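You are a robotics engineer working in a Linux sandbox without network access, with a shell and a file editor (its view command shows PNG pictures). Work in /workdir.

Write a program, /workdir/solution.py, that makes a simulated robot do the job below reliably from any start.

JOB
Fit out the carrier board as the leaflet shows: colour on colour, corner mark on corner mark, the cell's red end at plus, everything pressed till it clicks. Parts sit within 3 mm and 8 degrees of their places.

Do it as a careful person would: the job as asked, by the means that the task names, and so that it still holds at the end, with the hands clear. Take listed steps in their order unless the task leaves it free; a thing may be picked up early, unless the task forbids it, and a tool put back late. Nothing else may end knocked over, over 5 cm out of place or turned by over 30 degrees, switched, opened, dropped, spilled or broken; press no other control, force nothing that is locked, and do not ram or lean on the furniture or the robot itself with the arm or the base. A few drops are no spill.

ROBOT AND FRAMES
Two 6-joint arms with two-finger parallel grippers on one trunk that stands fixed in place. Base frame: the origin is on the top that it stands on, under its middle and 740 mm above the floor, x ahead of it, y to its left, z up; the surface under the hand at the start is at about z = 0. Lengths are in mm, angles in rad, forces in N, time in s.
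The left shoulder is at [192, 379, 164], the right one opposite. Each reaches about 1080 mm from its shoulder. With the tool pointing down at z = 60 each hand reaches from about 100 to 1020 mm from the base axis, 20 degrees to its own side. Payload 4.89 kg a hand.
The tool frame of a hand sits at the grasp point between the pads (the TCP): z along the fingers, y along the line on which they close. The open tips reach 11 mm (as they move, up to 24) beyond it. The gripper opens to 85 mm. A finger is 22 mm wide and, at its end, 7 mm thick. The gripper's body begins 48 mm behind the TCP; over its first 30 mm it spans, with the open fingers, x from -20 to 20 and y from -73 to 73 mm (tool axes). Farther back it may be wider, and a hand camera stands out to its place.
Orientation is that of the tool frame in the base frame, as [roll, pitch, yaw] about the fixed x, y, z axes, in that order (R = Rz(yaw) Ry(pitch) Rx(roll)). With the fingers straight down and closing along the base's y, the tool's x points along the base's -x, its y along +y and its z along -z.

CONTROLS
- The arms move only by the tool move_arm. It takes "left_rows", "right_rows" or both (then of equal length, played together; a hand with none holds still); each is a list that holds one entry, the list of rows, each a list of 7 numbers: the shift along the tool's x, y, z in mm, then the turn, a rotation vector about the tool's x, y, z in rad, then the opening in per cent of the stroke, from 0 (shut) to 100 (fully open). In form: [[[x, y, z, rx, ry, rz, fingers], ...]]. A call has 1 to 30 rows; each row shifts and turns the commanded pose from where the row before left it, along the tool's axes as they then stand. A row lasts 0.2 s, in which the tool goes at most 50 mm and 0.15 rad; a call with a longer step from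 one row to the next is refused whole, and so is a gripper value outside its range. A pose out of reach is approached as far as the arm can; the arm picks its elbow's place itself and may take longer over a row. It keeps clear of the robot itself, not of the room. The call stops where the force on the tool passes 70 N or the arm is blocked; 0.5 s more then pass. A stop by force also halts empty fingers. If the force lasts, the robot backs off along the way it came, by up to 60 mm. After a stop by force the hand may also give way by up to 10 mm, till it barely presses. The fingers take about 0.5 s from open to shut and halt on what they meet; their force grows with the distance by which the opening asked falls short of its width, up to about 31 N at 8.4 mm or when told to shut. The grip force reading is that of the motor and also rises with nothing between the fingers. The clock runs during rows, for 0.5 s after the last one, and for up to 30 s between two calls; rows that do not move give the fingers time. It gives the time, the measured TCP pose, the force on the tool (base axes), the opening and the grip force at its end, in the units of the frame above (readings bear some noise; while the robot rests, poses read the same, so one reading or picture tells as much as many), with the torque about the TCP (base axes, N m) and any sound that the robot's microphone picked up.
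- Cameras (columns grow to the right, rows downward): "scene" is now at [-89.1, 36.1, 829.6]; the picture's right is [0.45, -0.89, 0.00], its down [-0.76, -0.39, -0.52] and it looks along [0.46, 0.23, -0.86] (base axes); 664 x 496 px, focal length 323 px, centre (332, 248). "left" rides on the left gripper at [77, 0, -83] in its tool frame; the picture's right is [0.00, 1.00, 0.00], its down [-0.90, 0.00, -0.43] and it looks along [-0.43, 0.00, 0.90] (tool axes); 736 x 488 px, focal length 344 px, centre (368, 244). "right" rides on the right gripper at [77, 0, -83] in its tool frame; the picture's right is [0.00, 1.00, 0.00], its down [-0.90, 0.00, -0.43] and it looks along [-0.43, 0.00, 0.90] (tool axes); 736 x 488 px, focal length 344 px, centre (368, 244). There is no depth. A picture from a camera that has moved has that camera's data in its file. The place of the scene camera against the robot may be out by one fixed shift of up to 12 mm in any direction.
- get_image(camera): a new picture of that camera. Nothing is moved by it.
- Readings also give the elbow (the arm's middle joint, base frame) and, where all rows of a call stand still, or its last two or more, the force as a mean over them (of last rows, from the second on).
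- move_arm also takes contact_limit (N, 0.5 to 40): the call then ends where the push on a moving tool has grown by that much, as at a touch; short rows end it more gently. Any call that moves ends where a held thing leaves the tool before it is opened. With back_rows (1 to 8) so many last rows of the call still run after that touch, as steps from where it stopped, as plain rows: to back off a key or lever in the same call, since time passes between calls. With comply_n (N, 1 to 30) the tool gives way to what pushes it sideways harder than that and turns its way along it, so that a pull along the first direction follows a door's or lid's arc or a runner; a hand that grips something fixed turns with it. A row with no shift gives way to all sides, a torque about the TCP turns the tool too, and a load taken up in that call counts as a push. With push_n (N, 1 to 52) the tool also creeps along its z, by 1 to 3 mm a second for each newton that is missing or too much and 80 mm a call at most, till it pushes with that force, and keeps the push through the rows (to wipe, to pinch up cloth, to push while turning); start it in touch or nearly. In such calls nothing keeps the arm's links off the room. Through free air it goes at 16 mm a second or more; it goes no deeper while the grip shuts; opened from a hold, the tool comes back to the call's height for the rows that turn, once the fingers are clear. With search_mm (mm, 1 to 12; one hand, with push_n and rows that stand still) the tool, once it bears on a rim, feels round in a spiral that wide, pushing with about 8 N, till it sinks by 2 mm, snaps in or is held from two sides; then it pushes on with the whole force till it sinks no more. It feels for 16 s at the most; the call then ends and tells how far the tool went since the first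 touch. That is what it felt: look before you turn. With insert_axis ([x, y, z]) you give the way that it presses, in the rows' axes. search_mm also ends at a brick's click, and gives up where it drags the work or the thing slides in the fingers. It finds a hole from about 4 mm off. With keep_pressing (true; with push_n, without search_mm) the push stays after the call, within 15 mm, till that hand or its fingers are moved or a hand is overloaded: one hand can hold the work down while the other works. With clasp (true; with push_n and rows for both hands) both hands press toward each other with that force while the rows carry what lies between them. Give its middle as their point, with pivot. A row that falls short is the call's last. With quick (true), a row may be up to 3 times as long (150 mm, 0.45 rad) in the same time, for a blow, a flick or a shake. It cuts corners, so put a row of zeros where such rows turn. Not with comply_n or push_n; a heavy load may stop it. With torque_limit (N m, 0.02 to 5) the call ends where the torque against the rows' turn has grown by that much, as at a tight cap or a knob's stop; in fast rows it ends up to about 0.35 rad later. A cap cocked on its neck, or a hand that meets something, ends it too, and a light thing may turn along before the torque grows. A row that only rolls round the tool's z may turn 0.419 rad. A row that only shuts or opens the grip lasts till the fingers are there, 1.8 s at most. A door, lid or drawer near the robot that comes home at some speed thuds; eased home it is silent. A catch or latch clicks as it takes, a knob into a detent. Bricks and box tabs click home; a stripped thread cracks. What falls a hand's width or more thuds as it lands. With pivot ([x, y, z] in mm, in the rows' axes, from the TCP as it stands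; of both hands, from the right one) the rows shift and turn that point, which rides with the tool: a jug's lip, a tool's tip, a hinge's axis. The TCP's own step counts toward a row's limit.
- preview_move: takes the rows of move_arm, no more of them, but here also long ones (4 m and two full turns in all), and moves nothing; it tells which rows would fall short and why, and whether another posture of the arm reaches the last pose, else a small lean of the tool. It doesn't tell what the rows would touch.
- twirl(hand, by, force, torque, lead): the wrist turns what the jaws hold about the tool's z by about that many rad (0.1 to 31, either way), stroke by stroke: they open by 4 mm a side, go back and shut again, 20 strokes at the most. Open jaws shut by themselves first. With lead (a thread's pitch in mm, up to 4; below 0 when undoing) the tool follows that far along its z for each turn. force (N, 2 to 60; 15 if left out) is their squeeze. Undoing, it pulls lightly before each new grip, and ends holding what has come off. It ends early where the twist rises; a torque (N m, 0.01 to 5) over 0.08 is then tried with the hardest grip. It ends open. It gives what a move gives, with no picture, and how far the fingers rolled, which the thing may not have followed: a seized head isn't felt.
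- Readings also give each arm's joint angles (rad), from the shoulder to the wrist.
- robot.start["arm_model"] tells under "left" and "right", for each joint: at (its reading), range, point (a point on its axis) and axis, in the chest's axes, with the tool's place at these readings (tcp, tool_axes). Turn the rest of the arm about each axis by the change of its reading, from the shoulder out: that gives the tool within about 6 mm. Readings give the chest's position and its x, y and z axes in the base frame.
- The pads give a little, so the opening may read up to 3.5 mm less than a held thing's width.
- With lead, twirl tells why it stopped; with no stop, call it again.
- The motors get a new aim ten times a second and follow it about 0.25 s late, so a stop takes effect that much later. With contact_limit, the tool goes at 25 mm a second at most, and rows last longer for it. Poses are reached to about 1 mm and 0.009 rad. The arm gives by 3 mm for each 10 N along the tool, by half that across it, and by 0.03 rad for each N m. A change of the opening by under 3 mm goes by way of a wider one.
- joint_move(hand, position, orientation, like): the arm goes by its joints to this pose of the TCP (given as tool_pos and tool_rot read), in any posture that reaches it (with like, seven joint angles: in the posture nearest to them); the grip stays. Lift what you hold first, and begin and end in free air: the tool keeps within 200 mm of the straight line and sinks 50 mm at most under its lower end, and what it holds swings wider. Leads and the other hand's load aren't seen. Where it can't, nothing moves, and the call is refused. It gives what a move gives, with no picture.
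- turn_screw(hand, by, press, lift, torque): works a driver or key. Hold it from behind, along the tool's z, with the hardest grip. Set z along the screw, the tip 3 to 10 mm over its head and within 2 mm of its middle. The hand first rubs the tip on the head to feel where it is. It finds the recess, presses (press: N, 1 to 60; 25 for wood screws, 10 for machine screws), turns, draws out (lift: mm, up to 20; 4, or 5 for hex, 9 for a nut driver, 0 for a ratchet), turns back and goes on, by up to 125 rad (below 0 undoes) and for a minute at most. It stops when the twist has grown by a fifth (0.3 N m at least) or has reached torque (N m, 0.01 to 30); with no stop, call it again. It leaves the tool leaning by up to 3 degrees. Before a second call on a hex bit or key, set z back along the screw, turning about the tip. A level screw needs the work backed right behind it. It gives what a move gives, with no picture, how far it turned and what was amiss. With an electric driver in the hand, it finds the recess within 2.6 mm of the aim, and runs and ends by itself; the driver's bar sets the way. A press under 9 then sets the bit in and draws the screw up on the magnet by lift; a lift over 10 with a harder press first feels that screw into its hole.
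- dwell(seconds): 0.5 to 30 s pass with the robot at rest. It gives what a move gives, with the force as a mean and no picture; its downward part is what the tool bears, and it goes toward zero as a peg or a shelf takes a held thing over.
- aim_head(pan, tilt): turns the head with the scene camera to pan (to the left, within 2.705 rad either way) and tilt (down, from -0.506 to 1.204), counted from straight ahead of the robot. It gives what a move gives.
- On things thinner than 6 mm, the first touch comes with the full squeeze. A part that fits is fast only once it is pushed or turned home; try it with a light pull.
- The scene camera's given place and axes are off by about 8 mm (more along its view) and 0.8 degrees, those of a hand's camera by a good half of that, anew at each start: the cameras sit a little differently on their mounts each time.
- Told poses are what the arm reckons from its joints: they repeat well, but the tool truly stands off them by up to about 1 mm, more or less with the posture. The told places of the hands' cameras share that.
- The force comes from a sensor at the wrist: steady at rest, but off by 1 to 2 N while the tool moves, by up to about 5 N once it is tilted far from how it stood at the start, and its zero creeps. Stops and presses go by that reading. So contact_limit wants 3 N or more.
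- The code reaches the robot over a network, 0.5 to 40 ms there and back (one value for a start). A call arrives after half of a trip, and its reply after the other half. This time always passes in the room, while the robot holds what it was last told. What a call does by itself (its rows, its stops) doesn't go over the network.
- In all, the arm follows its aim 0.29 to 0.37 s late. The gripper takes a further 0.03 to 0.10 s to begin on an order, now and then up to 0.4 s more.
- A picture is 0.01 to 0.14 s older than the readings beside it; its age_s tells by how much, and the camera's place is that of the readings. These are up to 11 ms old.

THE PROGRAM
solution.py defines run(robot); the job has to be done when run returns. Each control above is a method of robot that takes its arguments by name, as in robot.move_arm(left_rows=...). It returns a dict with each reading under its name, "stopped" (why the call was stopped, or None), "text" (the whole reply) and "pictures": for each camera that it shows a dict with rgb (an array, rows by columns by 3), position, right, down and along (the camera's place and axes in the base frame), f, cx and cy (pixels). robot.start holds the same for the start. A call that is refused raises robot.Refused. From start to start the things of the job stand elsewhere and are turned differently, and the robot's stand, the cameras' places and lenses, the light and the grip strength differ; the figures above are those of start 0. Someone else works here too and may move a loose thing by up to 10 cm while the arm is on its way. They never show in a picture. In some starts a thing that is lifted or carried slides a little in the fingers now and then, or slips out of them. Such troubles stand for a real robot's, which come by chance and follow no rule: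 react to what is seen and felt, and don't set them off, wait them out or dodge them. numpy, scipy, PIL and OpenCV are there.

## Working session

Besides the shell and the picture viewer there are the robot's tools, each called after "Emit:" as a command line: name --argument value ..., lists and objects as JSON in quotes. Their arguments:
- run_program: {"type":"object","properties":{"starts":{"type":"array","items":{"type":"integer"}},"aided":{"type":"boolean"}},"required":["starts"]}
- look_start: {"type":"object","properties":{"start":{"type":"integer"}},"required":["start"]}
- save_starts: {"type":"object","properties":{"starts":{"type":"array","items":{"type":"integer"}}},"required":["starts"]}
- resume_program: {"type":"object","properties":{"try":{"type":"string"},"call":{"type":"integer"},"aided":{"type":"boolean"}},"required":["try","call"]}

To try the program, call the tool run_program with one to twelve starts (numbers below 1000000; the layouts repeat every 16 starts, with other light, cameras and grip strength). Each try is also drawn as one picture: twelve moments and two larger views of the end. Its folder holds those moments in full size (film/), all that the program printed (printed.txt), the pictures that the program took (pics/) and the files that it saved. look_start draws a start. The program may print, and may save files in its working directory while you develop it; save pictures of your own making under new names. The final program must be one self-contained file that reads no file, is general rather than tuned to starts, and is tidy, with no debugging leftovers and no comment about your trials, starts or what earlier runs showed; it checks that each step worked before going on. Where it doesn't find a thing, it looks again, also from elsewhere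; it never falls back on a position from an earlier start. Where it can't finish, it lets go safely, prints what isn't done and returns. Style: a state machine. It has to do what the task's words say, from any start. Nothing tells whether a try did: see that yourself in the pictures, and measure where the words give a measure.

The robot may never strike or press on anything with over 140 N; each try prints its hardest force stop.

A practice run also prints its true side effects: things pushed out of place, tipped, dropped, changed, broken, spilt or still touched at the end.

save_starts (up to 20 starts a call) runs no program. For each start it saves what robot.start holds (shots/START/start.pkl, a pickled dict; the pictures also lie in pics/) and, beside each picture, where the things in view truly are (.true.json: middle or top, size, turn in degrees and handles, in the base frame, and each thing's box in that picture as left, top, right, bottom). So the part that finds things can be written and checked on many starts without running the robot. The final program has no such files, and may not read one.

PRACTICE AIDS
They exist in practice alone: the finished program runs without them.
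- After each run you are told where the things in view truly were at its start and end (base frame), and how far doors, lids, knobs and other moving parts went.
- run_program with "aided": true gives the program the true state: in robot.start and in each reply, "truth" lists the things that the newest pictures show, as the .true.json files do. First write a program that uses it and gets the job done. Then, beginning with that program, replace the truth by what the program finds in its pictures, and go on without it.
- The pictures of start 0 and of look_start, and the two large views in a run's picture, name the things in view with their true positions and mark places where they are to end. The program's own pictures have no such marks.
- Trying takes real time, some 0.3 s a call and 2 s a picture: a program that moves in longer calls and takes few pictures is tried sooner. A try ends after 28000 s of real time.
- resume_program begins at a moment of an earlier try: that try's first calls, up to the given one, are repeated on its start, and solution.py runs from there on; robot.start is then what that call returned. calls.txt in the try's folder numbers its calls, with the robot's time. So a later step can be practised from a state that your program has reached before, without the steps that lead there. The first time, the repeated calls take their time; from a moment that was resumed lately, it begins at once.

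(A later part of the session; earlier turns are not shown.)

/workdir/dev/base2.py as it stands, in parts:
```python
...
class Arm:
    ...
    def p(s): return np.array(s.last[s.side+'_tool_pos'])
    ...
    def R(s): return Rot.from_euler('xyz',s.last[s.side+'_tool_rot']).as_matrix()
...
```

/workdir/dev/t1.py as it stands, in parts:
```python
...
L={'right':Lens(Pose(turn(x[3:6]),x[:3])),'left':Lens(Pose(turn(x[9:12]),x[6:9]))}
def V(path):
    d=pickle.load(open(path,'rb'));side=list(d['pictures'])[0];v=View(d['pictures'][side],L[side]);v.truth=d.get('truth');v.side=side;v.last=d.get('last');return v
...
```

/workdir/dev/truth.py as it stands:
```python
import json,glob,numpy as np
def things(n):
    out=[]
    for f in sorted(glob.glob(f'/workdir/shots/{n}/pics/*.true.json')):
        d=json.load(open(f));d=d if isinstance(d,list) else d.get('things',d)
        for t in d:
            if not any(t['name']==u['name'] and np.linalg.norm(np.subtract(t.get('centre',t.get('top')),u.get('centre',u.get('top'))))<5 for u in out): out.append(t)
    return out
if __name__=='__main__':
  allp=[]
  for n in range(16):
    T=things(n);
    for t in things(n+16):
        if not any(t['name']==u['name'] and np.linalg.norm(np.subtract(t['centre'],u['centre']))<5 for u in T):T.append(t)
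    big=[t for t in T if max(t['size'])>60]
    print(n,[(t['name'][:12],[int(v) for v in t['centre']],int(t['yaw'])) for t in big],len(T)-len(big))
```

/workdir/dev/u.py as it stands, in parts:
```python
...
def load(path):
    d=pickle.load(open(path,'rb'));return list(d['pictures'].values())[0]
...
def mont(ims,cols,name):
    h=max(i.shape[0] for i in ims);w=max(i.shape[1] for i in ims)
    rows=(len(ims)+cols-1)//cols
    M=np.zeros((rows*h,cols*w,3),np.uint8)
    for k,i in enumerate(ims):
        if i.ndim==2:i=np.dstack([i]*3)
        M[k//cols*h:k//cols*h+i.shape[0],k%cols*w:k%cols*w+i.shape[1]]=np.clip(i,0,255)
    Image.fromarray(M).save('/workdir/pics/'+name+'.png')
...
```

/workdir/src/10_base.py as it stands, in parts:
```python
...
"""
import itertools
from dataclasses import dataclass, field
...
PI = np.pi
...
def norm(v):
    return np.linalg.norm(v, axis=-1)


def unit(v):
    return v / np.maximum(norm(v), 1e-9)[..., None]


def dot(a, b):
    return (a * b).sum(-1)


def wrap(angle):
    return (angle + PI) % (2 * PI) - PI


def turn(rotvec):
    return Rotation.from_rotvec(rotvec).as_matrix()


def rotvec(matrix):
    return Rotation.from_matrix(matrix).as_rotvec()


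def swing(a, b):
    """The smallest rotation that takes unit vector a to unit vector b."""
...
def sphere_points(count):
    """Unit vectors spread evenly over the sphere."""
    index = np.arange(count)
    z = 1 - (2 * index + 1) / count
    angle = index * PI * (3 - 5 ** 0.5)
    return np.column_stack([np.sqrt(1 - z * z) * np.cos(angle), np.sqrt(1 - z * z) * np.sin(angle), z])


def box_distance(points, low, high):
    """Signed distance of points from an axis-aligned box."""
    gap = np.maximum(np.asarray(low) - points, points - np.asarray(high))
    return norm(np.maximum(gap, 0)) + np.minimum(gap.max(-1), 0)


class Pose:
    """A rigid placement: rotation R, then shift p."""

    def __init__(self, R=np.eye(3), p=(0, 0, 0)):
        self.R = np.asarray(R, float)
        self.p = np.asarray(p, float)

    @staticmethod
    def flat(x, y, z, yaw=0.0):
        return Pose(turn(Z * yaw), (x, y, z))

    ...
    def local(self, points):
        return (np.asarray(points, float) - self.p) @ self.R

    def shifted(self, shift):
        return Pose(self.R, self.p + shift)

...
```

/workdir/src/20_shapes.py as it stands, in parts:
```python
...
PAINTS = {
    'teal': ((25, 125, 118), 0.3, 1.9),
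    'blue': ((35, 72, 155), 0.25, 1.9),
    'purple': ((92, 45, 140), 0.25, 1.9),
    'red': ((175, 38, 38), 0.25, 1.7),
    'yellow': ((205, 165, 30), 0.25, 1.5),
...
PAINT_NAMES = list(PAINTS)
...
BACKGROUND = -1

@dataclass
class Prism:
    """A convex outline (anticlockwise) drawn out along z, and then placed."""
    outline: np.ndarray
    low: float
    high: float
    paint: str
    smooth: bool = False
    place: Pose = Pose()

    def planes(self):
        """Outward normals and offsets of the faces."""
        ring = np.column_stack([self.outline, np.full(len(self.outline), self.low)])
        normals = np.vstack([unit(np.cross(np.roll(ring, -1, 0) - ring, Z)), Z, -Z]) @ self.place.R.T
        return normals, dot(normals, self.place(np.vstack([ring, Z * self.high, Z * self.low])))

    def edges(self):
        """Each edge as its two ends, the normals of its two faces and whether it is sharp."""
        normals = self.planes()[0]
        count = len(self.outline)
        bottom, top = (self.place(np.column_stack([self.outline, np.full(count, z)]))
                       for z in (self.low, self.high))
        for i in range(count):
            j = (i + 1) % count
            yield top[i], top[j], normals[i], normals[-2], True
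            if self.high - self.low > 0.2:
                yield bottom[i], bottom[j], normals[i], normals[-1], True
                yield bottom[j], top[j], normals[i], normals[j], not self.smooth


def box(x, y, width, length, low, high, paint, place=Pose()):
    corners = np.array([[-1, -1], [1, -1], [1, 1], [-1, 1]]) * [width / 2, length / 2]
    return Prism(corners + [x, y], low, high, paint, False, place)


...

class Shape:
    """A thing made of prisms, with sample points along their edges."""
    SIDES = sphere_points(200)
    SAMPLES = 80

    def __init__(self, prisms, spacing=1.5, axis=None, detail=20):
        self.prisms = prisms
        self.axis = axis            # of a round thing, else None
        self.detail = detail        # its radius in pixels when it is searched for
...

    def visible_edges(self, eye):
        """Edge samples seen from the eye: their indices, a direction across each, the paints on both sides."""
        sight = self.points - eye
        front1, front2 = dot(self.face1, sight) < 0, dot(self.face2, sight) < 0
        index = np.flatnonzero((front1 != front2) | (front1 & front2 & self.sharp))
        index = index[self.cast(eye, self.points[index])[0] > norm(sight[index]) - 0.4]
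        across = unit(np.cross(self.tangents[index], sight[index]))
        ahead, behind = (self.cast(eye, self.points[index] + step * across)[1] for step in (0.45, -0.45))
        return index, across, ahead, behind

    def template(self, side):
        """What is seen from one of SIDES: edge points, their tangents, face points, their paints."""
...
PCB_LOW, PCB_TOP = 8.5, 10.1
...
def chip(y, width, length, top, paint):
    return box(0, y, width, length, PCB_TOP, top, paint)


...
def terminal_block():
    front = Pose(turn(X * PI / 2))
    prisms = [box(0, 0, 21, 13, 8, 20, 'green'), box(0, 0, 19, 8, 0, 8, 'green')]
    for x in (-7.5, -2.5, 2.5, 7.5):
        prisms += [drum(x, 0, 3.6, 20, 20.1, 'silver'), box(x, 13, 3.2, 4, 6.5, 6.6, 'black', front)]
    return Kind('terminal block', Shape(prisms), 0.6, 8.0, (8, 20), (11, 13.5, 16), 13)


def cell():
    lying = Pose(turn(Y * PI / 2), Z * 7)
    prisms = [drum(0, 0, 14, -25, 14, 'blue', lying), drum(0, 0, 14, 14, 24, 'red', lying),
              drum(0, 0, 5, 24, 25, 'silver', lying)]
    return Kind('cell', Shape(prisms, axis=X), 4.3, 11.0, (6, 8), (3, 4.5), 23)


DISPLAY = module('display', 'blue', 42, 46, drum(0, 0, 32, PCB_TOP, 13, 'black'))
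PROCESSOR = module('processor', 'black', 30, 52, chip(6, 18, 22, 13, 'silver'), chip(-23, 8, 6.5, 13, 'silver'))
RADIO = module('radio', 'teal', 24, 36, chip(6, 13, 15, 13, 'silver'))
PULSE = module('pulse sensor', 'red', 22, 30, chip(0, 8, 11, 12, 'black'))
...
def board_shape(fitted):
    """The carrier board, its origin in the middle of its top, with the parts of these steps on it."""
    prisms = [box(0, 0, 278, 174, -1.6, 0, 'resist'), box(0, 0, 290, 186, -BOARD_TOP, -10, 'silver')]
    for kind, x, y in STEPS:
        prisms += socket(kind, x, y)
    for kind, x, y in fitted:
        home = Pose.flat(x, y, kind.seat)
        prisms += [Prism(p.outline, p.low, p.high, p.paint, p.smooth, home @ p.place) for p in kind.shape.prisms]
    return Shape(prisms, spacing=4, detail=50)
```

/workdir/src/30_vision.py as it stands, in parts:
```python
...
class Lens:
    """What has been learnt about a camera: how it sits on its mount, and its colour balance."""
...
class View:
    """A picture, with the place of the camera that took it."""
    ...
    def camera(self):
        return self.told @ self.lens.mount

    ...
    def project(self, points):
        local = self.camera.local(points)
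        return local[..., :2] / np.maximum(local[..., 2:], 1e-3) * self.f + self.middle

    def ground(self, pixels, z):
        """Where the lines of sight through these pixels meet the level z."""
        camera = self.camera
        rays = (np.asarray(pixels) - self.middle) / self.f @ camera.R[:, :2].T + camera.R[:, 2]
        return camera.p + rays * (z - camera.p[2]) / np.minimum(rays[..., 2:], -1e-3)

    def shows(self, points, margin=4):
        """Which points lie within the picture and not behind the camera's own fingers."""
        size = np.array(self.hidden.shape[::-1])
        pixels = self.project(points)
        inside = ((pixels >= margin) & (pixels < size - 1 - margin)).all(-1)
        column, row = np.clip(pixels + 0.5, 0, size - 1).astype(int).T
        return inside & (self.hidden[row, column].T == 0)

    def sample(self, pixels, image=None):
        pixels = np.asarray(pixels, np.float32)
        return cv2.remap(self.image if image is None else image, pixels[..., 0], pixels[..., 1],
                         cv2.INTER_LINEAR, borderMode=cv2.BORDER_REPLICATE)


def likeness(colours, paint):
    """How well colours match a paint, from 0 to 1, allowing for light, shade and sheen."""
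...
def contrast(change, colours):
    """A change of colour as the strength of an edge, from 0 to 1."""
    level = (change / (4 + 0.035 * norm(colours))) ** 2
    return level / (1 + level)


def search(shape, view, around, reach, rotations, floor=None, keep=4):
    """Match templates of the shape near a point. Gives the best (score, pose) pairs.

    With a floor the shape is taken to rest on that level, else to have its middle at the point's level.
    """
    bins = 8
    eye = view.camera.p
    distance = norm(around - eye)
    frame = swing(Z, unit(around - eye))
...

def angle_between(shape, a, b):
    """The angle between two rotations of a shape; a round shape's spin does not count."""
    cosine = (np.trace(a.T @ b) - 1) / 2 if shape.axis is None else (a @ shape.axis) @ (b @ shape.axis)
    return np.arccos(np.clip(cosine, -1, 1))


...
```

View /workdir/pics/a.png

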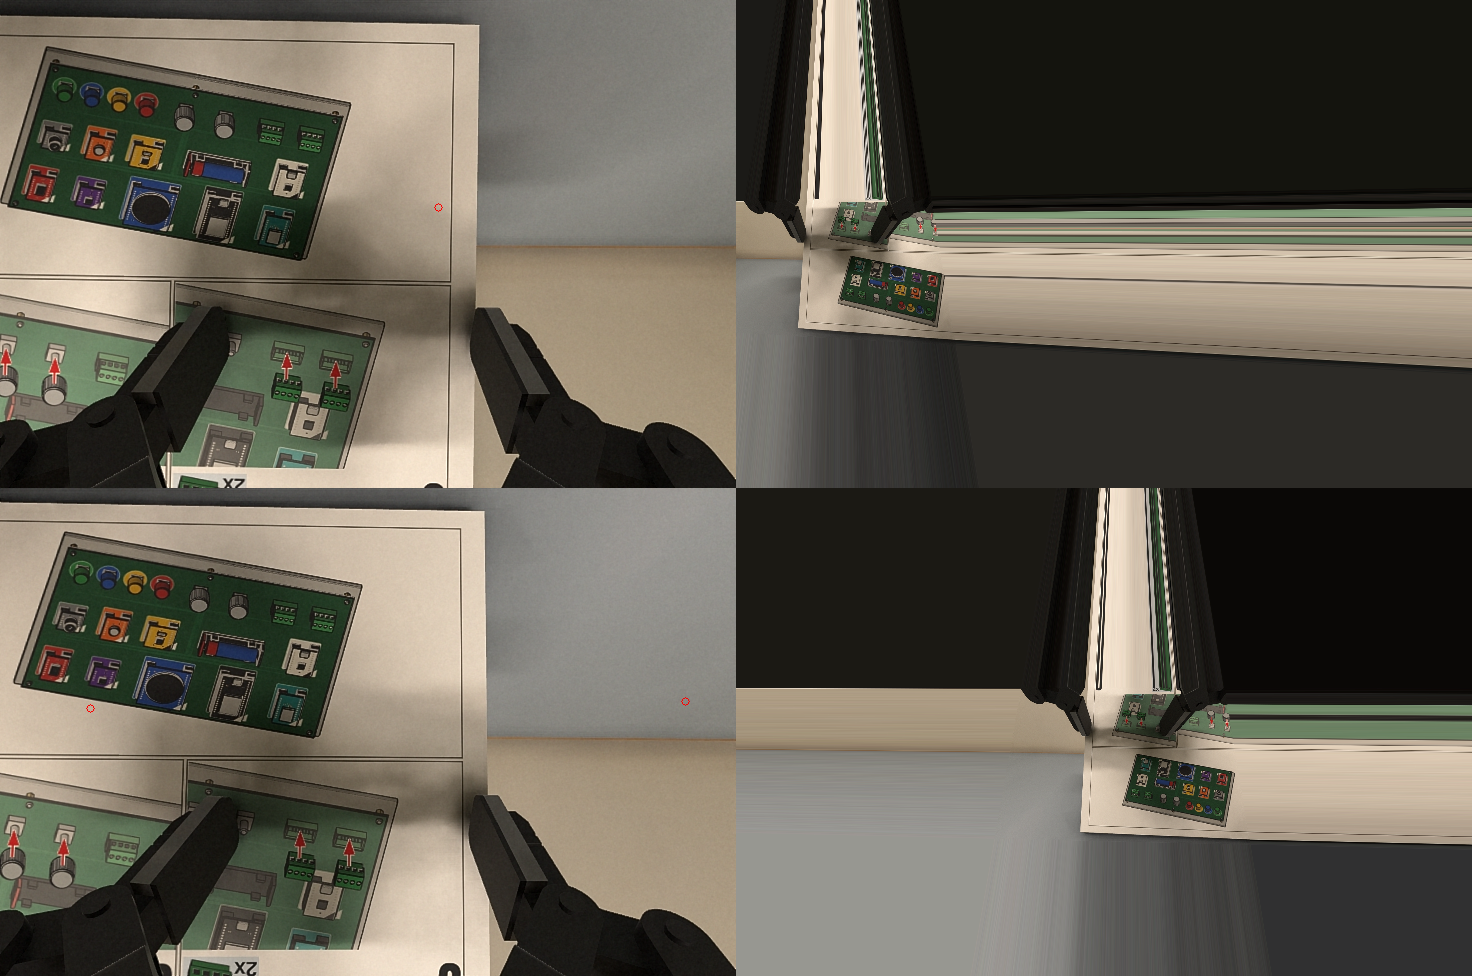

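```bash
cd /workdir/dev && cat > t3.py <<'E'
from t1 import *
from truth import things
P=Pose.flat(542,-42,0,np.radians(-88))
def tri(obs):
    A=0;b=0
    for v,uv in obs:
        d=unit(v.ground(np.array(uv,float),0)-v.camera.p);M=np.eye(3)-np.outer(d,d);A=A+M;b=b+M@v.camera.p
    return np.linalg.solve(A,b)
a=V('../runs/004_start14/leaf0.pkl');b=V('../runs/009_start14/purple0.pkl');c=V('../runs/009_start14/term0.pkl')
print(P.local(tri([(a,(479,25)),(b,(1022-736,675-488))])),P.local(a.ground([479,25],0)),P.local(a.ground([0,16],0)),P.local(c.ground([1258-736,1186-976],0)))
ims=[]
for n in (1,5,7,9,10,12,13,14):
    t=[t for t in things(n)+things(n+16) if t['name'].startswith('test')][0]
    v=View(pickle.load(open(f'../shots/{n}/start.pkl','rb'))['pictures']['scene'],Lens())
    Q=Pose.flat(*t['centre'][:2],0,np.radians(t['yaw']))
    F=Q@Pose(turn(X*np.radians(63.2)),(0,-96,0))
    u,w=np.meshgrid(np.arange(-240,240,1.),np.arange(330,-70,-1.));o=v.sample(v.project(F(np.dstack([u,w,0*u])))).astype(np.uint8)
    cv2.rectangle(o,(30,33),(450,330),(255,0,0),1);ims.append(o)
print(t)
mont(ims,4,'a')
E
python t3.py
```

```text
[-133.22473605 -162.61676549  343.89121472] [-213.62836759  -17.72252314    0.        ] [-14.55423558 -29.58475554   0.        ] [210.36940429 -90.77200701   0.        ]
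{'name': 'test board leaflet', 'centre': [542.0, -42.0, 133.0], 'size': [420.0, 193.0, 265.0], 'yaw': -88.0, 'tilt': 0, 'foot_top_z': [0.0, 265.0], 'box': [0, 0, 271, 214]}
```

View /workdir/pics/a.png

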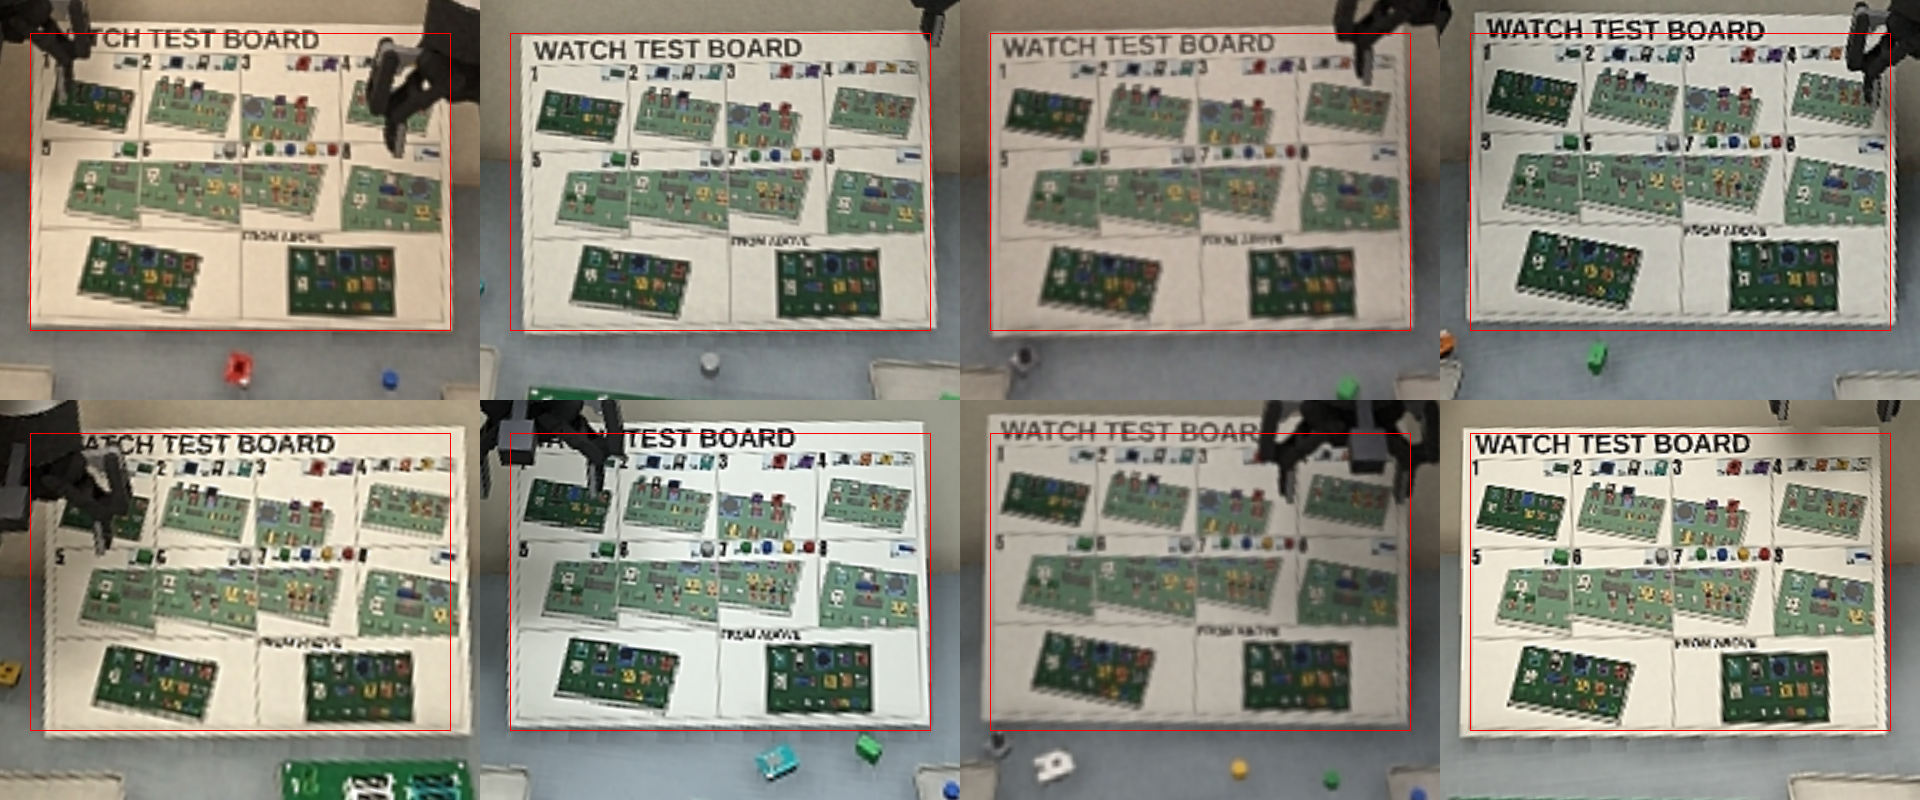

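```bash
cd /workdir/dev && python - <<'E'
import pickle,glob
rows=[]
for f in glob.glob('../runs/004_start14/*.pkl'):
    d=pickle.load(open(f,'rb'));t=[t for t in d['truth'] if t['name'].startswith('test')]
    rows.append((d['last']['t'],f.split('/')[-1],t and (t[0]['centre'],t[0]['yaw']),d['last']['right_tool_pos'],d['last']['right_tool_rot'][2]))
last=None
for r in sorted(rows)[:26]:
    print(r[:2],r[2],[round(v) for v in r[3]],r[4])
E
```

```text
(4.7, 'br0.pkl') ([542.0, -42.0, 133.0], -88.0) [299, 36, 150] -2.245
(6.0, 'br1.pkl') [] [275, 4, 220] -2.244
(7.2, 'br2.pkl') [] [275, 4, 99] -2.243
(9.9, 'br3.pkl') ([542.0, -42.0, 133.0], -88.0) [276, 37, 150] -0.945
(12.6, 'br4.pkl') [] [269, 13, 150] 0.359
(13.6, 'br5.pkl') [] [269, 13, 90] 0.358
(20.5, 'br6.pkl') [] [306, 13, 149] 2.742
(23.2, 'br7.pkl') [] [285, 1, 149] 1.44
(24.2, 'br8.pkl') [] [285, 1, 89] 1.441
(27.5, 'br9.pkl') [] [280, -90, 54] 3.141
(28.6, 'br10.pkl') [] [281, -19, 54] 3.14
(29.6, 'br11.pkl') ([542.0, -42.0, 133.0], -88.0) [281, 51, 54] 3.14
(30.7, 'br12.pkl') [] [281, 120, 54] 3.14
(32.6, 'br13.pkl') [] [340, -89, 54] 3.14
(33.6, 'br14.pkl') ([542.0, -42.0, 133.0], -88.0) [340, -19, 54] 3.14
(34.7, 'br15.pkl') ([542.0, -42.0, 133.0], -88.0) [340, 50, 53] 3.14
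(35.7, 'br16.pkl') [] [341, 121, 53] 3.14
(37.6, 'br17.pkl') ([542.0, -42.0, 133.0], -88.0) [400, -90, 53] 3.14
(38.6, 'br18.pkl') ([542.0, -42.0, 133.0], -88.0) [401, -20, 54] 3.14
(39.7, 'br19.pkl') ([542.0, -42.0, 133.0], -88.0) [400, 51, 54] 3.14
(40.8, 'br20.pkl') ([542.0, -42.0, 133.0], -88.0) [401, 120, 54] 3.14
(43.4, 'leaf0.pkl') ([610.0, -47.0, 139.0], -92.0) [561, 120, 123] 3.129
(46.9, 'leaf1.pkl') ([610.0, -219.0, 136.0], -90.0) [560, -59, 122] -3.131
(55.3, 'term0.pkl') [] [131, -76, 45] -1.777
(57.7, 'term1.pkl') [] [166, -136, 45] -2.972
(58.6, 'term2.pkl') [] [126, -143, 45] -2.97
```

```bash
cd /workdir/src && python - <<'E'
s=open('20_shapes.py').read()
a=s.index('class Shape:');b=s.index('    def visible_edges')
s=s[:a]+'''class Solid:
    """A thing made of prisms."""

    def __init__(self, prisms):
        self.prisms = prisms
        self.paint = np.array([PAINT_NAMES.index(prism.paint) for prism in prisms])
        self.normals = np.vstack([prism.normals for prism in prisms]).astype(np.float32)
        self.offsets = np.concatenate([prism.offsets for prism in prisms]).astype(np.float32)
        self.first_plane = np.cumsum([0] + [len(prism.offsets) for prism in prisms[:-1]])

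    def placed(self, pose):
        return [prism.placed(pose) for prism in self.prisms]

    def distance(self, points):
        """How far points lie outside (a little less than that, off corners); below zero inside."""
        beyond = np.asarray(points, np.float32) @ self.normals.T - self.offsets
        return np.maximum.reduceat(beyond, self.first_plane, axis=-1).min(-1)

    def cast(self, eye, targets):
        """Follow rays from the eye through the targets: distance to the first hit, and its paint."""
        slope = unit(targets - eye).astype(np.float32) @ self.normals.T
        slope[slope == 0] = 1e-12
        reach = (self.offsets - self.normals @ eye.astype(np.float32)) / slope
        enter = np.maximum.reduceat(np.where(slope < 0, reach, -np.inf), self.first_plane, axis=-1)
        leave = np.minimum.reduceat(np.where(slope > 0, reach, np.inf), self.first_plane, axis=-1)
        enter[(enter > leave) | (leave < 0)] = np.inf
        distance = enter.min(-1)
        return distance, np.where(np.isfinite(distance), self.paint[enter.argmin(-1)], BACKGROUND)


class Shape(Solid):
    """A solid that can be looked for: it has sample points along its edges."""
    SIDES = sphere_points(200)
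    SAMPLES = 80

    def __init__(self, prisms, spacing=1.5, axis=None, detail=20):
        super().__init__(prisms)
        self.axis = axis            # of a round thing, else None
        self.detail = detail        # its radius in pixels when it is searched for
        columns = []
        for prism in prisms:
            start, end, face1, face2, sharp = prism.edges()
            counts = np.maximum(1, np.round(norm(end - start) / spacing)).astype(int)
            edge = np.repeat(np.arange(len(counts)), counts)
            share = (np.arange(len(edge)) - (np.cumsum(counts) - counts)[edge] + 0.5) / counts[edge]
            columns.append([start[edge] + (end - start)[edge] * share[:, None], unit(end - start)[edge],
                            face1[edge], face2[edge], sharp[edge]])
        self.points, self.tangents, self.face1, self.face2, self.sharp = map(np.concatenate, zip(*columns))
        self.low, self.high = self.points.min(0), self.points.max(0)
        self.centre = (self.low + self.high) / 2
        self.radius = norm(self.points - self.centre).max()
        self._templates = {}

'''+s[b:]
a=s.index('@dataclass\nclass Prism');b=s.index('def box(')
s=s[:a]+'''class Prism:
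    """A convex solid between two like rings of corners, anticlockwise as seen from the top one."""

    def __init__(self, bottom, top, paint, smooth=False):
        self.bottom, self.top, self.paint, self.smooth = bottom, top, paint, smooth
        up = unit(top[0] - bottom[0])
        self.normals = np.vstack([unit(np.cross(np.roll(top, -1, 0) - top, up)), up, -up])
        self.offsets = dot(self.normals, np.vstack([top, top[0], bottom[0]]))

    def placed(self, pose):
        return Prism(pose(self.bottom), pose(self.top), self.paint, self.smooth)

    def edges(self):
        """The edges' starts and ends, the normals of their two faces and whether they are sharp."""
        sides, sharp = self.normals[:-2], np.ones(len(self.top), bool)
        up = np.broadcast_to(self.normals[-2], sides.shape)
        groups = [(self.top, np.roll(self.top, -1, 0), sides, up, sharp)]
        if norm(self.top[0] - self.bottom[0]) > 0.2:
            groups += [(self.bottom, np.roll(self.bottom, -1, 0), sides, -up, sharp),
                       (self.bottom, self.top, sides, np.roll(sides, 1, 0), sharp != self.smooth)]
        return map(np.concatenate, zip(*groups))


def slab(outline, low, high, paint, smooth=False):
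    return Prism(*(np.column_stack([outline, np.full(len(outline), z, float)]) for z in (low, high)), paint, smooth)


'''+s[b:]
a=s.index('def box(');b=s.index('class Solid')
s=s[:a]+'''def box(x, y, width, length, low, high, paint):
    corners = np.array([[-1, -1], [1, -1], [1, 1], [-1, 1]]) * [width / 2, length / 2]
    return slab(corners + [x, y], low, high, paint)


def drum(x, y, diameter, low, high, paint):
    angle = np.arange(20) * PI / 10
    return slab(np.column_stack([np.cos(angle), np.sin(angle)]) * diameter * 0.505 + [x, y], low, high, paint, True)


def corner_mark(x, y, leg, z, paint):
    return slab([[x, y], [x, y - leg], [x + leg, y]], z, z + 0.06, paint)


'''+s[b:]
s=s.replace("box(x, 13, 3.2, 4, 6.5, 6.6, 'black', front)","box(x, 13, 3.2, 4, 6.5, 6.6, 'black').placed(front)")
s=s.replace('''    lying = Pose(turn(Y * PI / 2), Z * 7)
    prisms = [drum(0, 0, 14, -25, 14, 'blue', lying), drum(0, 0, 14, 14, 24, 'red', lying),
              drum(0, 0, 5, 24, 25, 'silver', lying)]
''','''    standing = [drum(0, 0, 14, -25, 14, 'blue'), drum(0, 0, 14, 14, 24, 'red'), drum(0, 0, 5, 24, 25, 'silver')]
    prisms = Solid(standing).placed(Pose(turn(Y * PI / 2), Z * 7))
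''')
s=s.replace('''        home = Pose.flat(x, y, kind.seat)
        prisms += [Prism(p.outline, p.low, p.high, p.paint, p.smooth, home @ p.place) for p in kind.shape.prisms]
''','''        prisms += kind.shape.placed(Pose.flat(x, y, kind.seat))
''')
s=s.replace("drum(0, 0, 32, PCB_TOP, 13, 'black')","drum(0, 0, 37, PCB_TOP, 13, 'black')").replace("chip(6, 13, 15, 13, 'silver')","chip(5, 13, 15, 13, 'silver')")
s+='''def tray_shape():
    """A tray: a floor with rounded corners and a thin rim."""
    angle = np.concatenate([(quarter + np.linspace(0, 1, 4)) * PI / 2 for quarter in range(4)])
    outward = np.column_stack([np.cos(angle), np.sin(angle)])
    hubs = np.repeat([[1, 1], [-1, 1], [-1, -1], [1, -1]], 4, axis=0) * [105, 125]
    outer, inner = hubs + 15 * outward, hubs + 12 * outward
    rim = [slab([outer[i - 1], outer[i], inner[i], inner[i - 1]], 0, 12, 'beige') for i in range(len(outer))]
    return Shape([slab(inner, 0, TRAY_FLOOR, 'beige'), *rim], spacing=6, detail=40)


def leaflet_shape():
    """The leaflet's sloping sheet with its three dark pictures."""
    askew = box(0, 0, 112, 65, 0, 0.1, 'resist').placed(Pose.flat(-100, 52, 0, -0.15))
    first = box(0, 0, 80, 46, 0, 0.1, 'resist').placed(Pose.flat(-152, 218, 0, -0.15))
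    sheet = Solid([box(0, 148.5, 420, 297, -1, 0, 'white'), box(101, 47, 104, 66, 0, 0.1, 'resist'), askew, first])
    return Shape(sheet.placed(Pose(turn(X * 1.1), (0, -93, 1))), spacing=8, detail=36)


TRAY_FLOOR = 4.0
TRAY = tray_shape()
LEAFLET = leaflet_shape()
EASEL = slab([[-96, 0], [97, 0], [41, 268]], -210, 210, 'white').placed(Pose(np.column_stack([Y, Z, X])))
# The wall behind the leaflet, allowing for a leaflet that stands a little askew either way.
WALLS = [box(0, 500, 4000, 1000, 0, 2000, 'white').placed(Pose.flat(0, 165, 0, yaw)) for yaw in (-0.07, 0.07)]


def finger_reach(opening):
    """How far the fingertips stand beyond the TCP."""
    return np.sqrt(57.15 ** 2 - (opening / 2 - 5) ** 2) - 32.4


@functools.lru_cache(maxsize=None)
def hand_shape(narrow, wide):
    """The room that the fingers take, in the tool's frame, as they move between two openings."""
    tip, prisms = finger_reach(narrow), []
    for inner, outer, breadth, top, end in ((0, 7, 22, 38, 0), (7, 14.5, 16, 45, 3), (0, 19, 39, 75, 40),
                                            (19, 42, 28, 80, 44)):
        inner, outer = narrow / 2 + inner, wide / 2 + outer
        prisms += [box(0, side * (inner + outer) / 2, breadth, outer - inner, tip - top, tip - end, 'black')
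                   for side in (-1, 1)]
    return Shape(prisms, spacing=2.5)


'''
open('20_shapes.py','w').write(s)
s=open('10_base.py').read()
s=s.replace('import itertools','import functools\nimport itertools')
a=s.index('def box_distance');b=s.index('class Pose')
s=s[:a]+'''def grid(xs, ys, z=0.0):
    """Points on a level grid, as rows (y) by columns (x) by 3."""
    return np.stack(np.broadcast_arrays(np.asarray(xs)[None, :], np.asarray(ys)[:, None], float(z)), -1)


'''+s[b:]
open('10_base.py','w').write(s)
s=open('30_vision.py').read()
a=s.index('def search(');b=s.index('def angle_between')
s=s[:a]+'''EDGE_BINS = 8


def evidence(shape, views, plane):
    """Maps over a level grid of points: edges by their heading, then the likeness to each paint."""
    total, count = 0.003, 0.01
    for view in views:
        pixels, seen = view.project(plane), view.shows(plane, 1)
        if not seen.any():
            continue
        coarser = np.median(norm(np.gradient(pixels, axis=1))[seen])
        patch = view.sample(pixels, cv2.GaussianBlur(view.image, (0, 0), 0.4 * coarser) if coarser > 1.5 else None)
        gx, gy = (cv2.Sobel(patch, cv2.CV_32F, dx, 1 - dx, scale=0.125 / min(1, coarser)) for dx in (1, 0))
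        heading = 0.5 * np.arctan2(2 * dot(gx, gy), dot(gx, gx) - dot(gy, gy))
        strength = contrast(np.sqrt(dot(gx, gx) + dot(gy, gy)), patch)
        maps = [cv2.GaussianBlur(cv2.dilate(strength * np.cos(heading - k * PI / EDGE_BINS) ** 6, None), (0, 0), 0.8)
                for k in range(EDGE_BINS)]
        maps += [likeness(patch, paint) if paint in shape.paint else 0 * strength for paint in range(len(PAINTS))]
        total, count = total + np.array(maps) * seen, count + seen
    return (np.broadcast_to(total / count, (EDGE_BINS + len(PAINTS), *plane.shape[:2])) * 255).astype(np.uint8)


def search(shape, views, around, reach, rotations, keep=4):
    """Match templates of a shape that rests near a point, on its level. Gives the best (score, pose) pairs."""
    eye, middle = views[0].camera.p, around + Z * (shape.centre - shape.low)
    scale = shape.detail / shape.radius
    shifts, extent = int(np.ceil(reach * scale)), int(shape.detail * 1.6)
    span = np.arange(-shifts - extent, shifts + extent + 1) / scale
    plane = middle + grid(span, span)
    windows = sliding_window_view(evidence(shape, views, plane), (2 * shifts + 1,) * 2, axis=(1, 2))

    def on_plane(points, rotation):
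        rays = (points - shape.centre) @ rotation.T + middle - eye
        return (eye - middle + rays * (middle[2] - eye[2]) / rays[:, 2:])[:, :2] * scale

    found = []
    for rotation in rotations:
        edges, tangents, faces, paints = shape.template(int(np.argmax(Shape.SIDES @ ((eye - middle) @ rotation))))
        ahead, spots = np.split(on_plane(np.vstack([edges + tangents, edges, faces]), rotation), [len(edges)])
        along = ahead - spots[:len(edges)]
        bins = np.round(np.arctan2(along[:, 0], -along[:, 1]) * EDGE_BINS / PI).astype(int) % EDGE_BINS
        columns, rows = np.clip(np.round(spots).astype(int) + extent, 0, 2 * extent).T
        total = windows[np.concatenate([bins, EDGE_BINS + paints]), rows, columns].sum(0, dtype=np.uint16)
        row, column = divmod(int(total.argmax()), total.shape[1])
        found.append((total[row, column] / (510 * Shape.SAMPLES), rotation, plane[row + extent, column + extent]))

    best = []
    for score, rotation, spot in sorted(found, key=lambda item: -item[0]):
        if len(best) == keep:
            break
        if all(angle_between(shape, rotation, pose.R) > 0.6 for _, pose in best):
            level = around[2] - ((shape.points - shape.centre) @ rotation[2]).min()
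            centre = eye + (spot - eye) * (level - eye[2]) / (spot[2] - eye[2])
            best.append((score, Pose(rotation, centre - rotation @ shape.centre)))
    return best


'''+s[b:]
open('30_vision.py','w').write(s)
E
cat > 40_arms.py <<'E'
# ---------------------------------------------------------------------------------------------
# The arms
# ---------------------------------------------------------------------------------------------

SHOULDER_HEIGHT, UPPER_ARM, FOREARM, WRIST_LINK, TOOL_LENGTH = 164.0, 425.0, 392.2, 100.0, 242.0
UPPER_ARM_SIDE, FOREARM_SIDE, TOOL_SIDE = 138.0, 7.0, 134.0     # inward from the plane through the base's axis
STROKE = 85.0
ROLL_LIMIT = 2.98
CAMERA_IN_TOOL = Pose(turn(Y * -0.445) @ np.column_stack([Y, -X, Z]), (77, 0, -83))
CLUTTER_TOP = 43.0      # nothing on the board or in the trays stands higher

# The robot is modelled as balls (x, y, z, radius); these are the head's mast.
MAST = np.array([[0, 0, 0, 65], [0, 0, 70, 65], [0, 0, 140, 60]]
                + [[-0.11 * z, 0, z, 45] for z in range(200, 900, 50)], float)


class Trouble(Exception):
    """A step did not go as planned."""


def ball_gap(a, b):
    """The least gap between two sets of balls, each (..., count, 4)."""
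    a, b = a[..., :, None, :], b[..., None, :, :]
    return (norm(a[..., :3] - b[..., :3]) - a[..., 3] - b[..., 3]).min((-1, -2))


def behind_balls(eye, points, balls):
    """Which points the balls hide from the eye."""
    sight, centres = points - eye, balls[:, :3] - eye
    along = np.clip(unit(sight) @ centres.T, 0, norm(sight)[..., None])
    nearest = dot(centres, centres) - 2 * along * (unit(sight) @ centres.T) + along ** 2
    return (nearest < balls[:, 3] ** 2).any(-1)


class Posture:
    """How an arm stands, elbow up, for a batch of TCP places and directions of the fingers."""

    def __init__(self, arm, places, directions):
        self.arm, self.places, self.directions = arm, places, directions
        self.wrist = places - TOOL_LENGTH * directions
        east, north, _ = (self.wrist - arm.shoulder).T
        radius = np.maximum(np.hypot(east, north), TOOL_SIDE + 1)
        self.heading = wrap(np.arctan2(north, east) + arm.sign * np.arcsin(TOOL_SIDE / radius))
        ahead = np.column_stack([np.cos(self.heading), np.sin(self.heading), 0 * radius])
        self.inward = arm.sign * np.cross(ahead, Z)
        self.link = unit(arm.sign * np.cross(self.inward, directions))
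        self.knuckle = self.wrist - WRIST_LINK * self.link - TOOL_SIDE * self.inward
        out, up = dot(self.knuckle - arm.shoulder, ahead), self.knuckle[:, 2] - SHOULDER_HEIGHT
        self.stretch = np.hypot(out, up)
        cosine = (UPPER_ARM ** 2 + self.stretch ** 2 - FOREARM ** 2) / (2 * UPPER_ARM * self.stretch)
        rake = np.arctan2(out, up) - np.arccos(np.clip(cosine, -1, 1))
        self.elbow = arm.shoulder + UPPER_ARM * (np.sin(rake)[:, None] * ahead + np.cos(rake)[:, None] * Z)
        self.valid = ((radius > 165) & (abs(self.heading) < 2.9) & (self.stretch > 128) & (self.stretch < 808)
                      & (rake > -1.5) & (abs(dot(self.inward, directions)) < 0.9))

    def rolls(self, rotations):
        """The last joint's angles for these orientations of the tool."""
        x = rotations[:, :, 0]
        return np.arctan2(dot(x, np.cross(self.link, self.directions)), -dot(x, self.link))

    def rotations(self, rolls):
        x = np.sin(rolls)[:, None] * np.cross(self.link, self.directions) - np.cos(rolls)[:, None] * self.link
        return np.stack([x, np.cross(self.directions, x), self.directions], -1)

    def links(self):
        """Balls round the shoulder and upper arm, and round the rest of the arm down to the wrist."""
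        def chain(a, a_side, b, b_side, count, radius):
            share = np.linspace(0, 1, count)[:, None]
            centres = (a + a_side * self.inward)[:, None] * (1 - share) + (b + b_side * self.inward)[:, None] * share
            return np.concatenate([centres, np.full((*centres.shape[:2], 1), radius)], -1)

        shoulder, elbow, knuckle, wrist = self.arm.shoulder, self.elbow, self.knuckle, self.wrist
        upper = [chain(shoulder, 0, shoulder, 150, 4, 72), chain(shoulder, UPPER_ARM_SIDE, elbow, UPPER_ARM_SIDE, 9, 56)]
        lower = [chain(elbow, 150, elbow, 0, 3, 72), chain(elbow, FOREARM_SIDE, knuckle, FOREARM_SIDE, 8, 50),
                 chain(knuckle, 0, knuckle, TOOL_SIDE, 3, 56), chain(wrist, 0, wrist + 90 * self.directions, 0, 3, 54)]
        return np.concatenate(upper, 1), np.concatenate(lower, 1)


class Arm:
    """One arm with its hand and camera."""

    def __init__(self, robot, side):
        self.robot, self.side, self.reading = robot, side, robot.start
        self.sign = 1 if side == 'left' else -1
        self.shoulder = np.append(robot.start['arm_model'][side]['point'][0][:2], SHOULDER_HEIGHT)
        self.pedestal = np.array([[*self.shoulder[:2], z, 82] for z in (0, 55, 110, 165)])
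        self.lens = Lens()
        self.opening = STROKE           # the opening asked for
        self.load = np.zeros((0, 3))    # corners of the held part, in the tool's frame
        self.clicked = False

    @property
    def pose(self):
        angles = self.reading[self.side + '_tool_rot']
        return Pose(Rotation.from_euler('xyz', angles).as_matrix(), self.reading[self.side + '_tool_pos'])

    @property
    def force(self):
        return np.array(self.reading[self.side + '_force'])

    @property
    def width(self):
        return self.reading[self.side + '_grip_width']

    def posture(self, poses):
        return Posture(self, np.array([pose.p for pose in poses]), np.array([pose.R[:, 2] for pose in poses]))

    def rolls(self, poses):
        return self.posture(poses).rolls(np.array([pose.R for pose in poses]))

    def hand_balls(self, poses, opening=None):
        """Balls round the gripper's body, the camera, the fingers and the held part, for each pose."""
        opening = max(self.opening, self.width) if opening is None else opening
        tip, half = finger_reach(min(opening, STROKE)), opening / 2
        balls = [(0, 0, -120, 46), (0, 0, -85, 44), (82, 0, -94, 34), (55, 0, -130, 25)]
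        for side in (-1, 1):
            balls += [(0, side * 48, -62, 30), (0, side * (half + 20), tip - 60, 28),
                      (0, side * (half + 7), tip - 35, 16), (0, side * (half + 6), tip - 14, 15)]
        balls = np.array(balls + [(*corner, 0) for corner in self.load], float)
        return np.array([np.column_stack([pose(balls[:, :3]), balls[:, 3]]) for pose in poses])

    def balls(self, poses):
        return np.concatenate([*self.posture(poses).links(), self.hand_balls(poses)], 1)

    def line(self, start, end, pace):
        """Poses along a straight move, at most pace mm apart, that do not roll the wrist through its stop."""
        rolls, lean = self.rolls([start, end]), rotvec(swing(start.R[:, 2], end.R[:, 2]))
        swept = np.ptp(rolls) + norm(lean) + 1.5 * np.ptp(self.posture([start, end]).heading)
        count = int(max(norm(end.p - start.p) / pace, swept / 0.135)) + 1
        share = np.arange(1, count + 1)[:, None] / count
        posture = Posture(self, start.p + share * (end.p - start.p), turn(share * lean) @ start.R[:, 2])
        return list(map(Pose, posture.rotations(rolls[0] + share[:, 0] * (rolls[1] - rolls[0])), posture.places))

    def rows(self, poses, limit=0.149):
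        """The rows of move_arm that lead from the present pose through the given ones."""
        rows, before = [], self.pose
        for pose in poses:
            spin = rotvec(before.R.T @ pose.R)
            count = int(norm(spin) / limit) + 1
            for k in range(count):
                shift = (pose.p - before.p) / count @ before.R @ turn(spin * k / count)
                rows.append([*map(float, shift), *map(float, spin / count), float(self.opening / STROKE * 100)])
            before = pose
        return rows

    def follow(self, poses, rest=0, **options):
        """Move through poses, then rest for some rows. Gives why the move was stopped, or None."""
        rows = self.rows(poses + poses[-1:] * rest)
        for first in range(0, len(rows), 30):
            self.reading = self.robot.move_arm(**{self.side + '_rows': [rows[first:first + 30]]}, **options)
            self.clicked |= 'snap' in self.reading['text']
            if self.reading['stopped']:
                return self.reading['stopped']
            if 'out of reach' in self.reading['text']:
                return 'out of reach'
        return None

    def slide(self, goal, pace, **options):
        return self.follow(self.line(self.pose, goal, pace), **options)

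    def settle(self, goal):
        """Take out what a move has left between the tool and its goal."""
        for _ in range(3):
            if norm(self.pose.p - goal.p) < 0.45 and norm(rotvec(self.pose.R.T @ goal.R)) < 0.008:
                break
            self.follow([goal], rest=1)

    def grip(self, opening):
        self.opening = float(np.clip(opening, 0, STROKE))
        self.follow([self.pose], rest=2)

    def can_follow(self, poses):
        """Ask the robot whether it could move through these poses."""
        reply = self.robot.preview_move(**{self.side + '_rows': [self.rows(poses, limit=PI)]})
        return 'fall short' not in reply['text']


class Workspace:
    """Both arms and what they have to keep clear of."""

    def __init__(self, robot):
        self.robot = robot
        self.arms = [Arm(robot, 'left'), Arm(robot, 'right')]
        self.furniture = None

    def furnish(self, leaflet):
        self.furniture = Solid([prism.placed(leaflet) for prism in (EASEL, *WALLS)])

    def other(self, arm):
        return self.arms[arm is self.arms[0]]

    def clearance(self, arm, poses, deck=CLUTTER_TOP, opening=None):
        """Room to spare at each pose, the other arm's moving links aside; below zero where it cannot be."""
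        posture = arm.posture(poses)
        (upper, lower), hand = posture.links(), arm.hand_balls(poses, opening)
        moving = np.concatenate([upper[:, 4:], lower, hand], 1)
        room = np.min([(self.furniture.distance(moving[..., :3]) - moving[..., 3]).min(1) - 4,
                       ball_gap(moving, np.vstack([MAST, self.other(arm).pedestal])) - 8,
                       ball_gap(hand, arm.pedestal) - 8, ball_gap(hand, upper) - 8,
                       ball_gap(lower[:, -3:], upper), ball_gap(hand, lower[:, :11])], 0)
        free = posture.valid & (abs(arm.rolls(poses)) < ROLL_LIMIT) & ((hand[..., 2] - hand[..., 3]).min(1) > deck)
        return np.where(free & ((lower[..., 2] - lower[..., 3]).min(1) > CLUTTER_TOP), room, -np.inf)

    def route(self, arm, goal, pace, obstacle=None):
        """A clear path to a pose: straight, or by the shortest detour that has room. None if there is none."""
        start = arm.pose
        hands = arm.hand_balls([start, goal])
        shortfall = np.maximum(0, CLUTTER_TOP + 2 - (hands[..., 2] - hands[..., 3]).min(1))
        first, last = start.shifted(Z * shortfall[0]), goal.shifted(Z * shortfall[1])

        def room(poses):
            spare = self.clearance(arm, poses)
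            return spare if obstacle is None else np.minimum(spare, ball_gap(arm.balls(poses), obstacle) - 15)

        at_ends = np.nan_to_num(room([first, last]), neginf=0)
        for corners in self.detours(arm, first, last):
            path = [pose for a, b in itertools.pairwise([first, *corners, last]) for pose in arm.line(a, b, pace)]
            leeway = np.minimum(*(spare - 4 + 0.08 * norm(np.array([pose.p for pose in path]) - end.p)
                                  for spare, end in zip(at_ends, (first, last))))
            if (room(path) >= np.minimum(leeway, 10)).all():
                return ((arm.line(start, first, pace) if shortfall[0] else []) + path
                        + (arm.line(last, goal, pace) if shortfall[1] else []))
        return None

    @staticmethod
    def detours(arm, first, last):
        """Lists of poses to go by, the shorter ways first. At a corner the wrist makes its whole turn."""
        yield []
        span = np.array([-400, -250, -130, -50, 0, 50, 130, 250, 400])
        spots = np.vstack([(grid(span, span, rise) + hub).reshape(-1, 3) for rise in (0, 40, 150, 320)
                           for hub in (first.p, (first.p + last.p) / 2, last.p)])
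        length = norm(spots - first.p) + norm(spots - last.p) + (4 if len(arm.load) else 0.2) * spots[:, 2]
        directions, rolls = np.array([first.R[:, 2], last.R[:, 2]]), arm.rolls([first, last])
        for spot in spots[np.argsort(length)]:
            posture = Posture(arm, np.array([spot, spot]), directions)
            if posture.valid.all():
                yield [Pose(rotation, spot) for rotation in posture.rotations(rolls)]

    def park(self, arm, keep_off):
        """Swing an arm outward, to where it is well clear of the given balls."""
        headings = arm.sign * np.arange(-1.6, 2.7, 0.2)
        places = np.array([arm.shoulder + (radius * np.cos(heading), radius * np.sin(heading), rise)
                           for heading in headings for radius in (340, 480) for rise in (60, 220)])
        posture = Posture(arm, places, np.tile(-Z, (len(places), 1)))
        poses = list(map(Pose, posture.rotations(np.full(len(places), np.clip(arm.rolls([arm.pose]), -2, 2))), places))
        gap = np.array([ball_gap(balls, keep_off) for balls in arm.balls(poses)])
        cost = abs(arm.sign * posture.heading - 1.2) - np.minimum(gap, 80) / 40 + places[:, 2] / 1000
        usable = (gap > 20) & (self.clearance(arm, poses) > 15)
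        other = self.other(arm)
        for index in [index for index in np.argsort(cost) if usable[index]][:6]:
            path = self.route(arm, poses[index], 45, other.balls([other.pose])[0])
            if path and not arm.follow(path):
                return
        raise Trouble(f'the {arm.side} arm cannot make way')

    def make_way(self, arm, poses, sight=None):
        """See that the other arm is clear of this one at all these poses, and of its line of sight."""
        swept = arm.balls(poses[::-2]).reshape(-1, 4)
        if sight is not None:
            beam = np.linspace(poses[-1](CAMERA_IN_TOOL.p), sight, 10)
            swept = np.vstack([swept, np.column_stack([beam, np.zeros(10)])])
        other = self.other(arm)
        if ball_gap(swept, other.balls([other.pose])[0]) < 18:
            self.park(other, swept)

    def travel(self, arm, goal, pace=45, sight=None):
        """Bring a hand to a pose through free air. Gives why it was stopped, or None."""
        path = self.route(arm, goal, pace)
        if path is None:
            raise Trouble(f'the {arm.side} arm finds no clear way')
        self.make_way(arm, path, sight)
        return arm.follow(path, rest=2)

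    def view(self, picture, lens, arm=None):
        """A picture as a View that knows what the robot and the leaflet hide in it."""
        view = View(picture, lens)
        height, width = view.hidden.shape
        eye = view.camera.p
        ground = view.ground(grid(np.arange(1.5, width, 4), np.arange(1.5, height, 4))[..., :2], 0)
        balls = [MAST] + [each.pedestal for each in self.arms]
        balls += [np.concatenate(each.posture([each.pose]).links(), 1)[0] if each is arm else each.balls([each.pose])[0]
                  for each in self.arms]
        balls = np.vstack(balls) * (1, 1, 1, 0.92)
        hidden = behind_balls(eye, ground, balls[norm(balls[:, :3] - eye) > balls[:, 3] + (0 if arm else 150)])
        if arm:
            opening = round(arm.width)
            hidden |= hand_shape(opening, opening).cast(arm.pose.local(eye), arm.pose.local(ground))[1] != BACKGROUND
        view.hidden = cv2.resize(hidden.astype(np.uint8), (width, height), interpolation=cv2.INTER_NEAREST)
        return view

    def look(self, arm):
        return self.view(self.robot.get_image(camera=arm.side)['pictures'][arm.side], arm.lens, arm)


E
cd ../dev && cat > t4.py <<'E'
from t1 import *
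from truth import things
class Fake:
    def __init__(s,d): s.start=d
d0=pickle.load(open('../shots/14/start.pkl','rb'))
ims=[]
for f in ['004_start14/gr100','004_start14/gr35','004_start14/orange0','004_start14/term0']:
    d=pickle.load(open(f'../runs/{f}.pkl','rb'));W=Workspace(Fake({**d0,**d['last']}));side=list(d['pictures'])[0];arm=W.arms[side=='right']
    t0=time.time();v=W.view(d['pictures'][side],L[side],arm);print(time.time()-t0)
    im=v.rgb.copy();im[...,0]=np.where(v.hidden,im[...,0]//2+100,im[...,0]);ims.append(im)
for f in glob.glob('../runs/009_start14/[prgt]*[0-2].pkl')[:6]:
    d=pickle.load(open(f,'rb'));W=Workspace(Fake({**d0,**d['last']}))
    for a in W.arms:
        q=d['last'][a.side+'_joint angles'];P=a.posture([a.pose]);print(a.side,(P.heading*-a.sign-q[0]).round(3),a.rolls([a.pose]).round(2),q[6],(P.elbow+7*P.inward-d['last'][a.side+'_elbow']).round(),abs(P.rotations(a.rolls([a.pose]))-a.pose.R).max().round(5),end=' | ')
    print()
for n in (0,14):
    d=pickle.load(open(f'../shots/{n}/start.pkl','rb'));W=Workspace(Fake(d));v=W.view(d['pictures']['scene'],Lens())
    im=v.rgb.copy();im[...,0]=np.where(v.hidden,im[...,0]//2+128,im[...,0]);ims.append(im)
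mont(ims,2,'a')
E
python t4.py
```

```text
0.05490279197692871
0.031945228576660156
0.027454853057861328
0.027666330337524414
left [0.002] [2.97] -2.971 [[ 0.  0. -0.]] 0.0 | right [0.] [-1.73] -1.735 [[-0.  0.  0.]] 0.0 | 
left [-0.] [3.04] -3.039 [[-1.  0. -1.]] 0.0 | right [-0.001] [-1.59] -1.587 [[ 0. -0.  1.]] 0.0 | 
left [0.002] [3.04] -3.039 [[ 1. -0.  0.]] 0.0 | right [-0.001] [-1.68] -1.679 [[ 0. -0.  0.]] 0.0 | 
left [0.] [3.05] -3.046 [[-0. -0.  0.]] 0.0 | right [-0.] [-2.2] -2.197 [[-0. -0.  1.]] 0.0 | 
left [-0.] [3.04] -3.035 [[ 0.  0. -1.]] 0.0 | right [0.] [-1.59] -1.592 [[-0.  0. -0.]] 0.0 | 
left [-0.001] [1.61] -1.607 [[0. 0. 0.]] 0.0 | right [0.] [3.05] 3.051 [[-0. -0. -1.]] 0.0 | 
```

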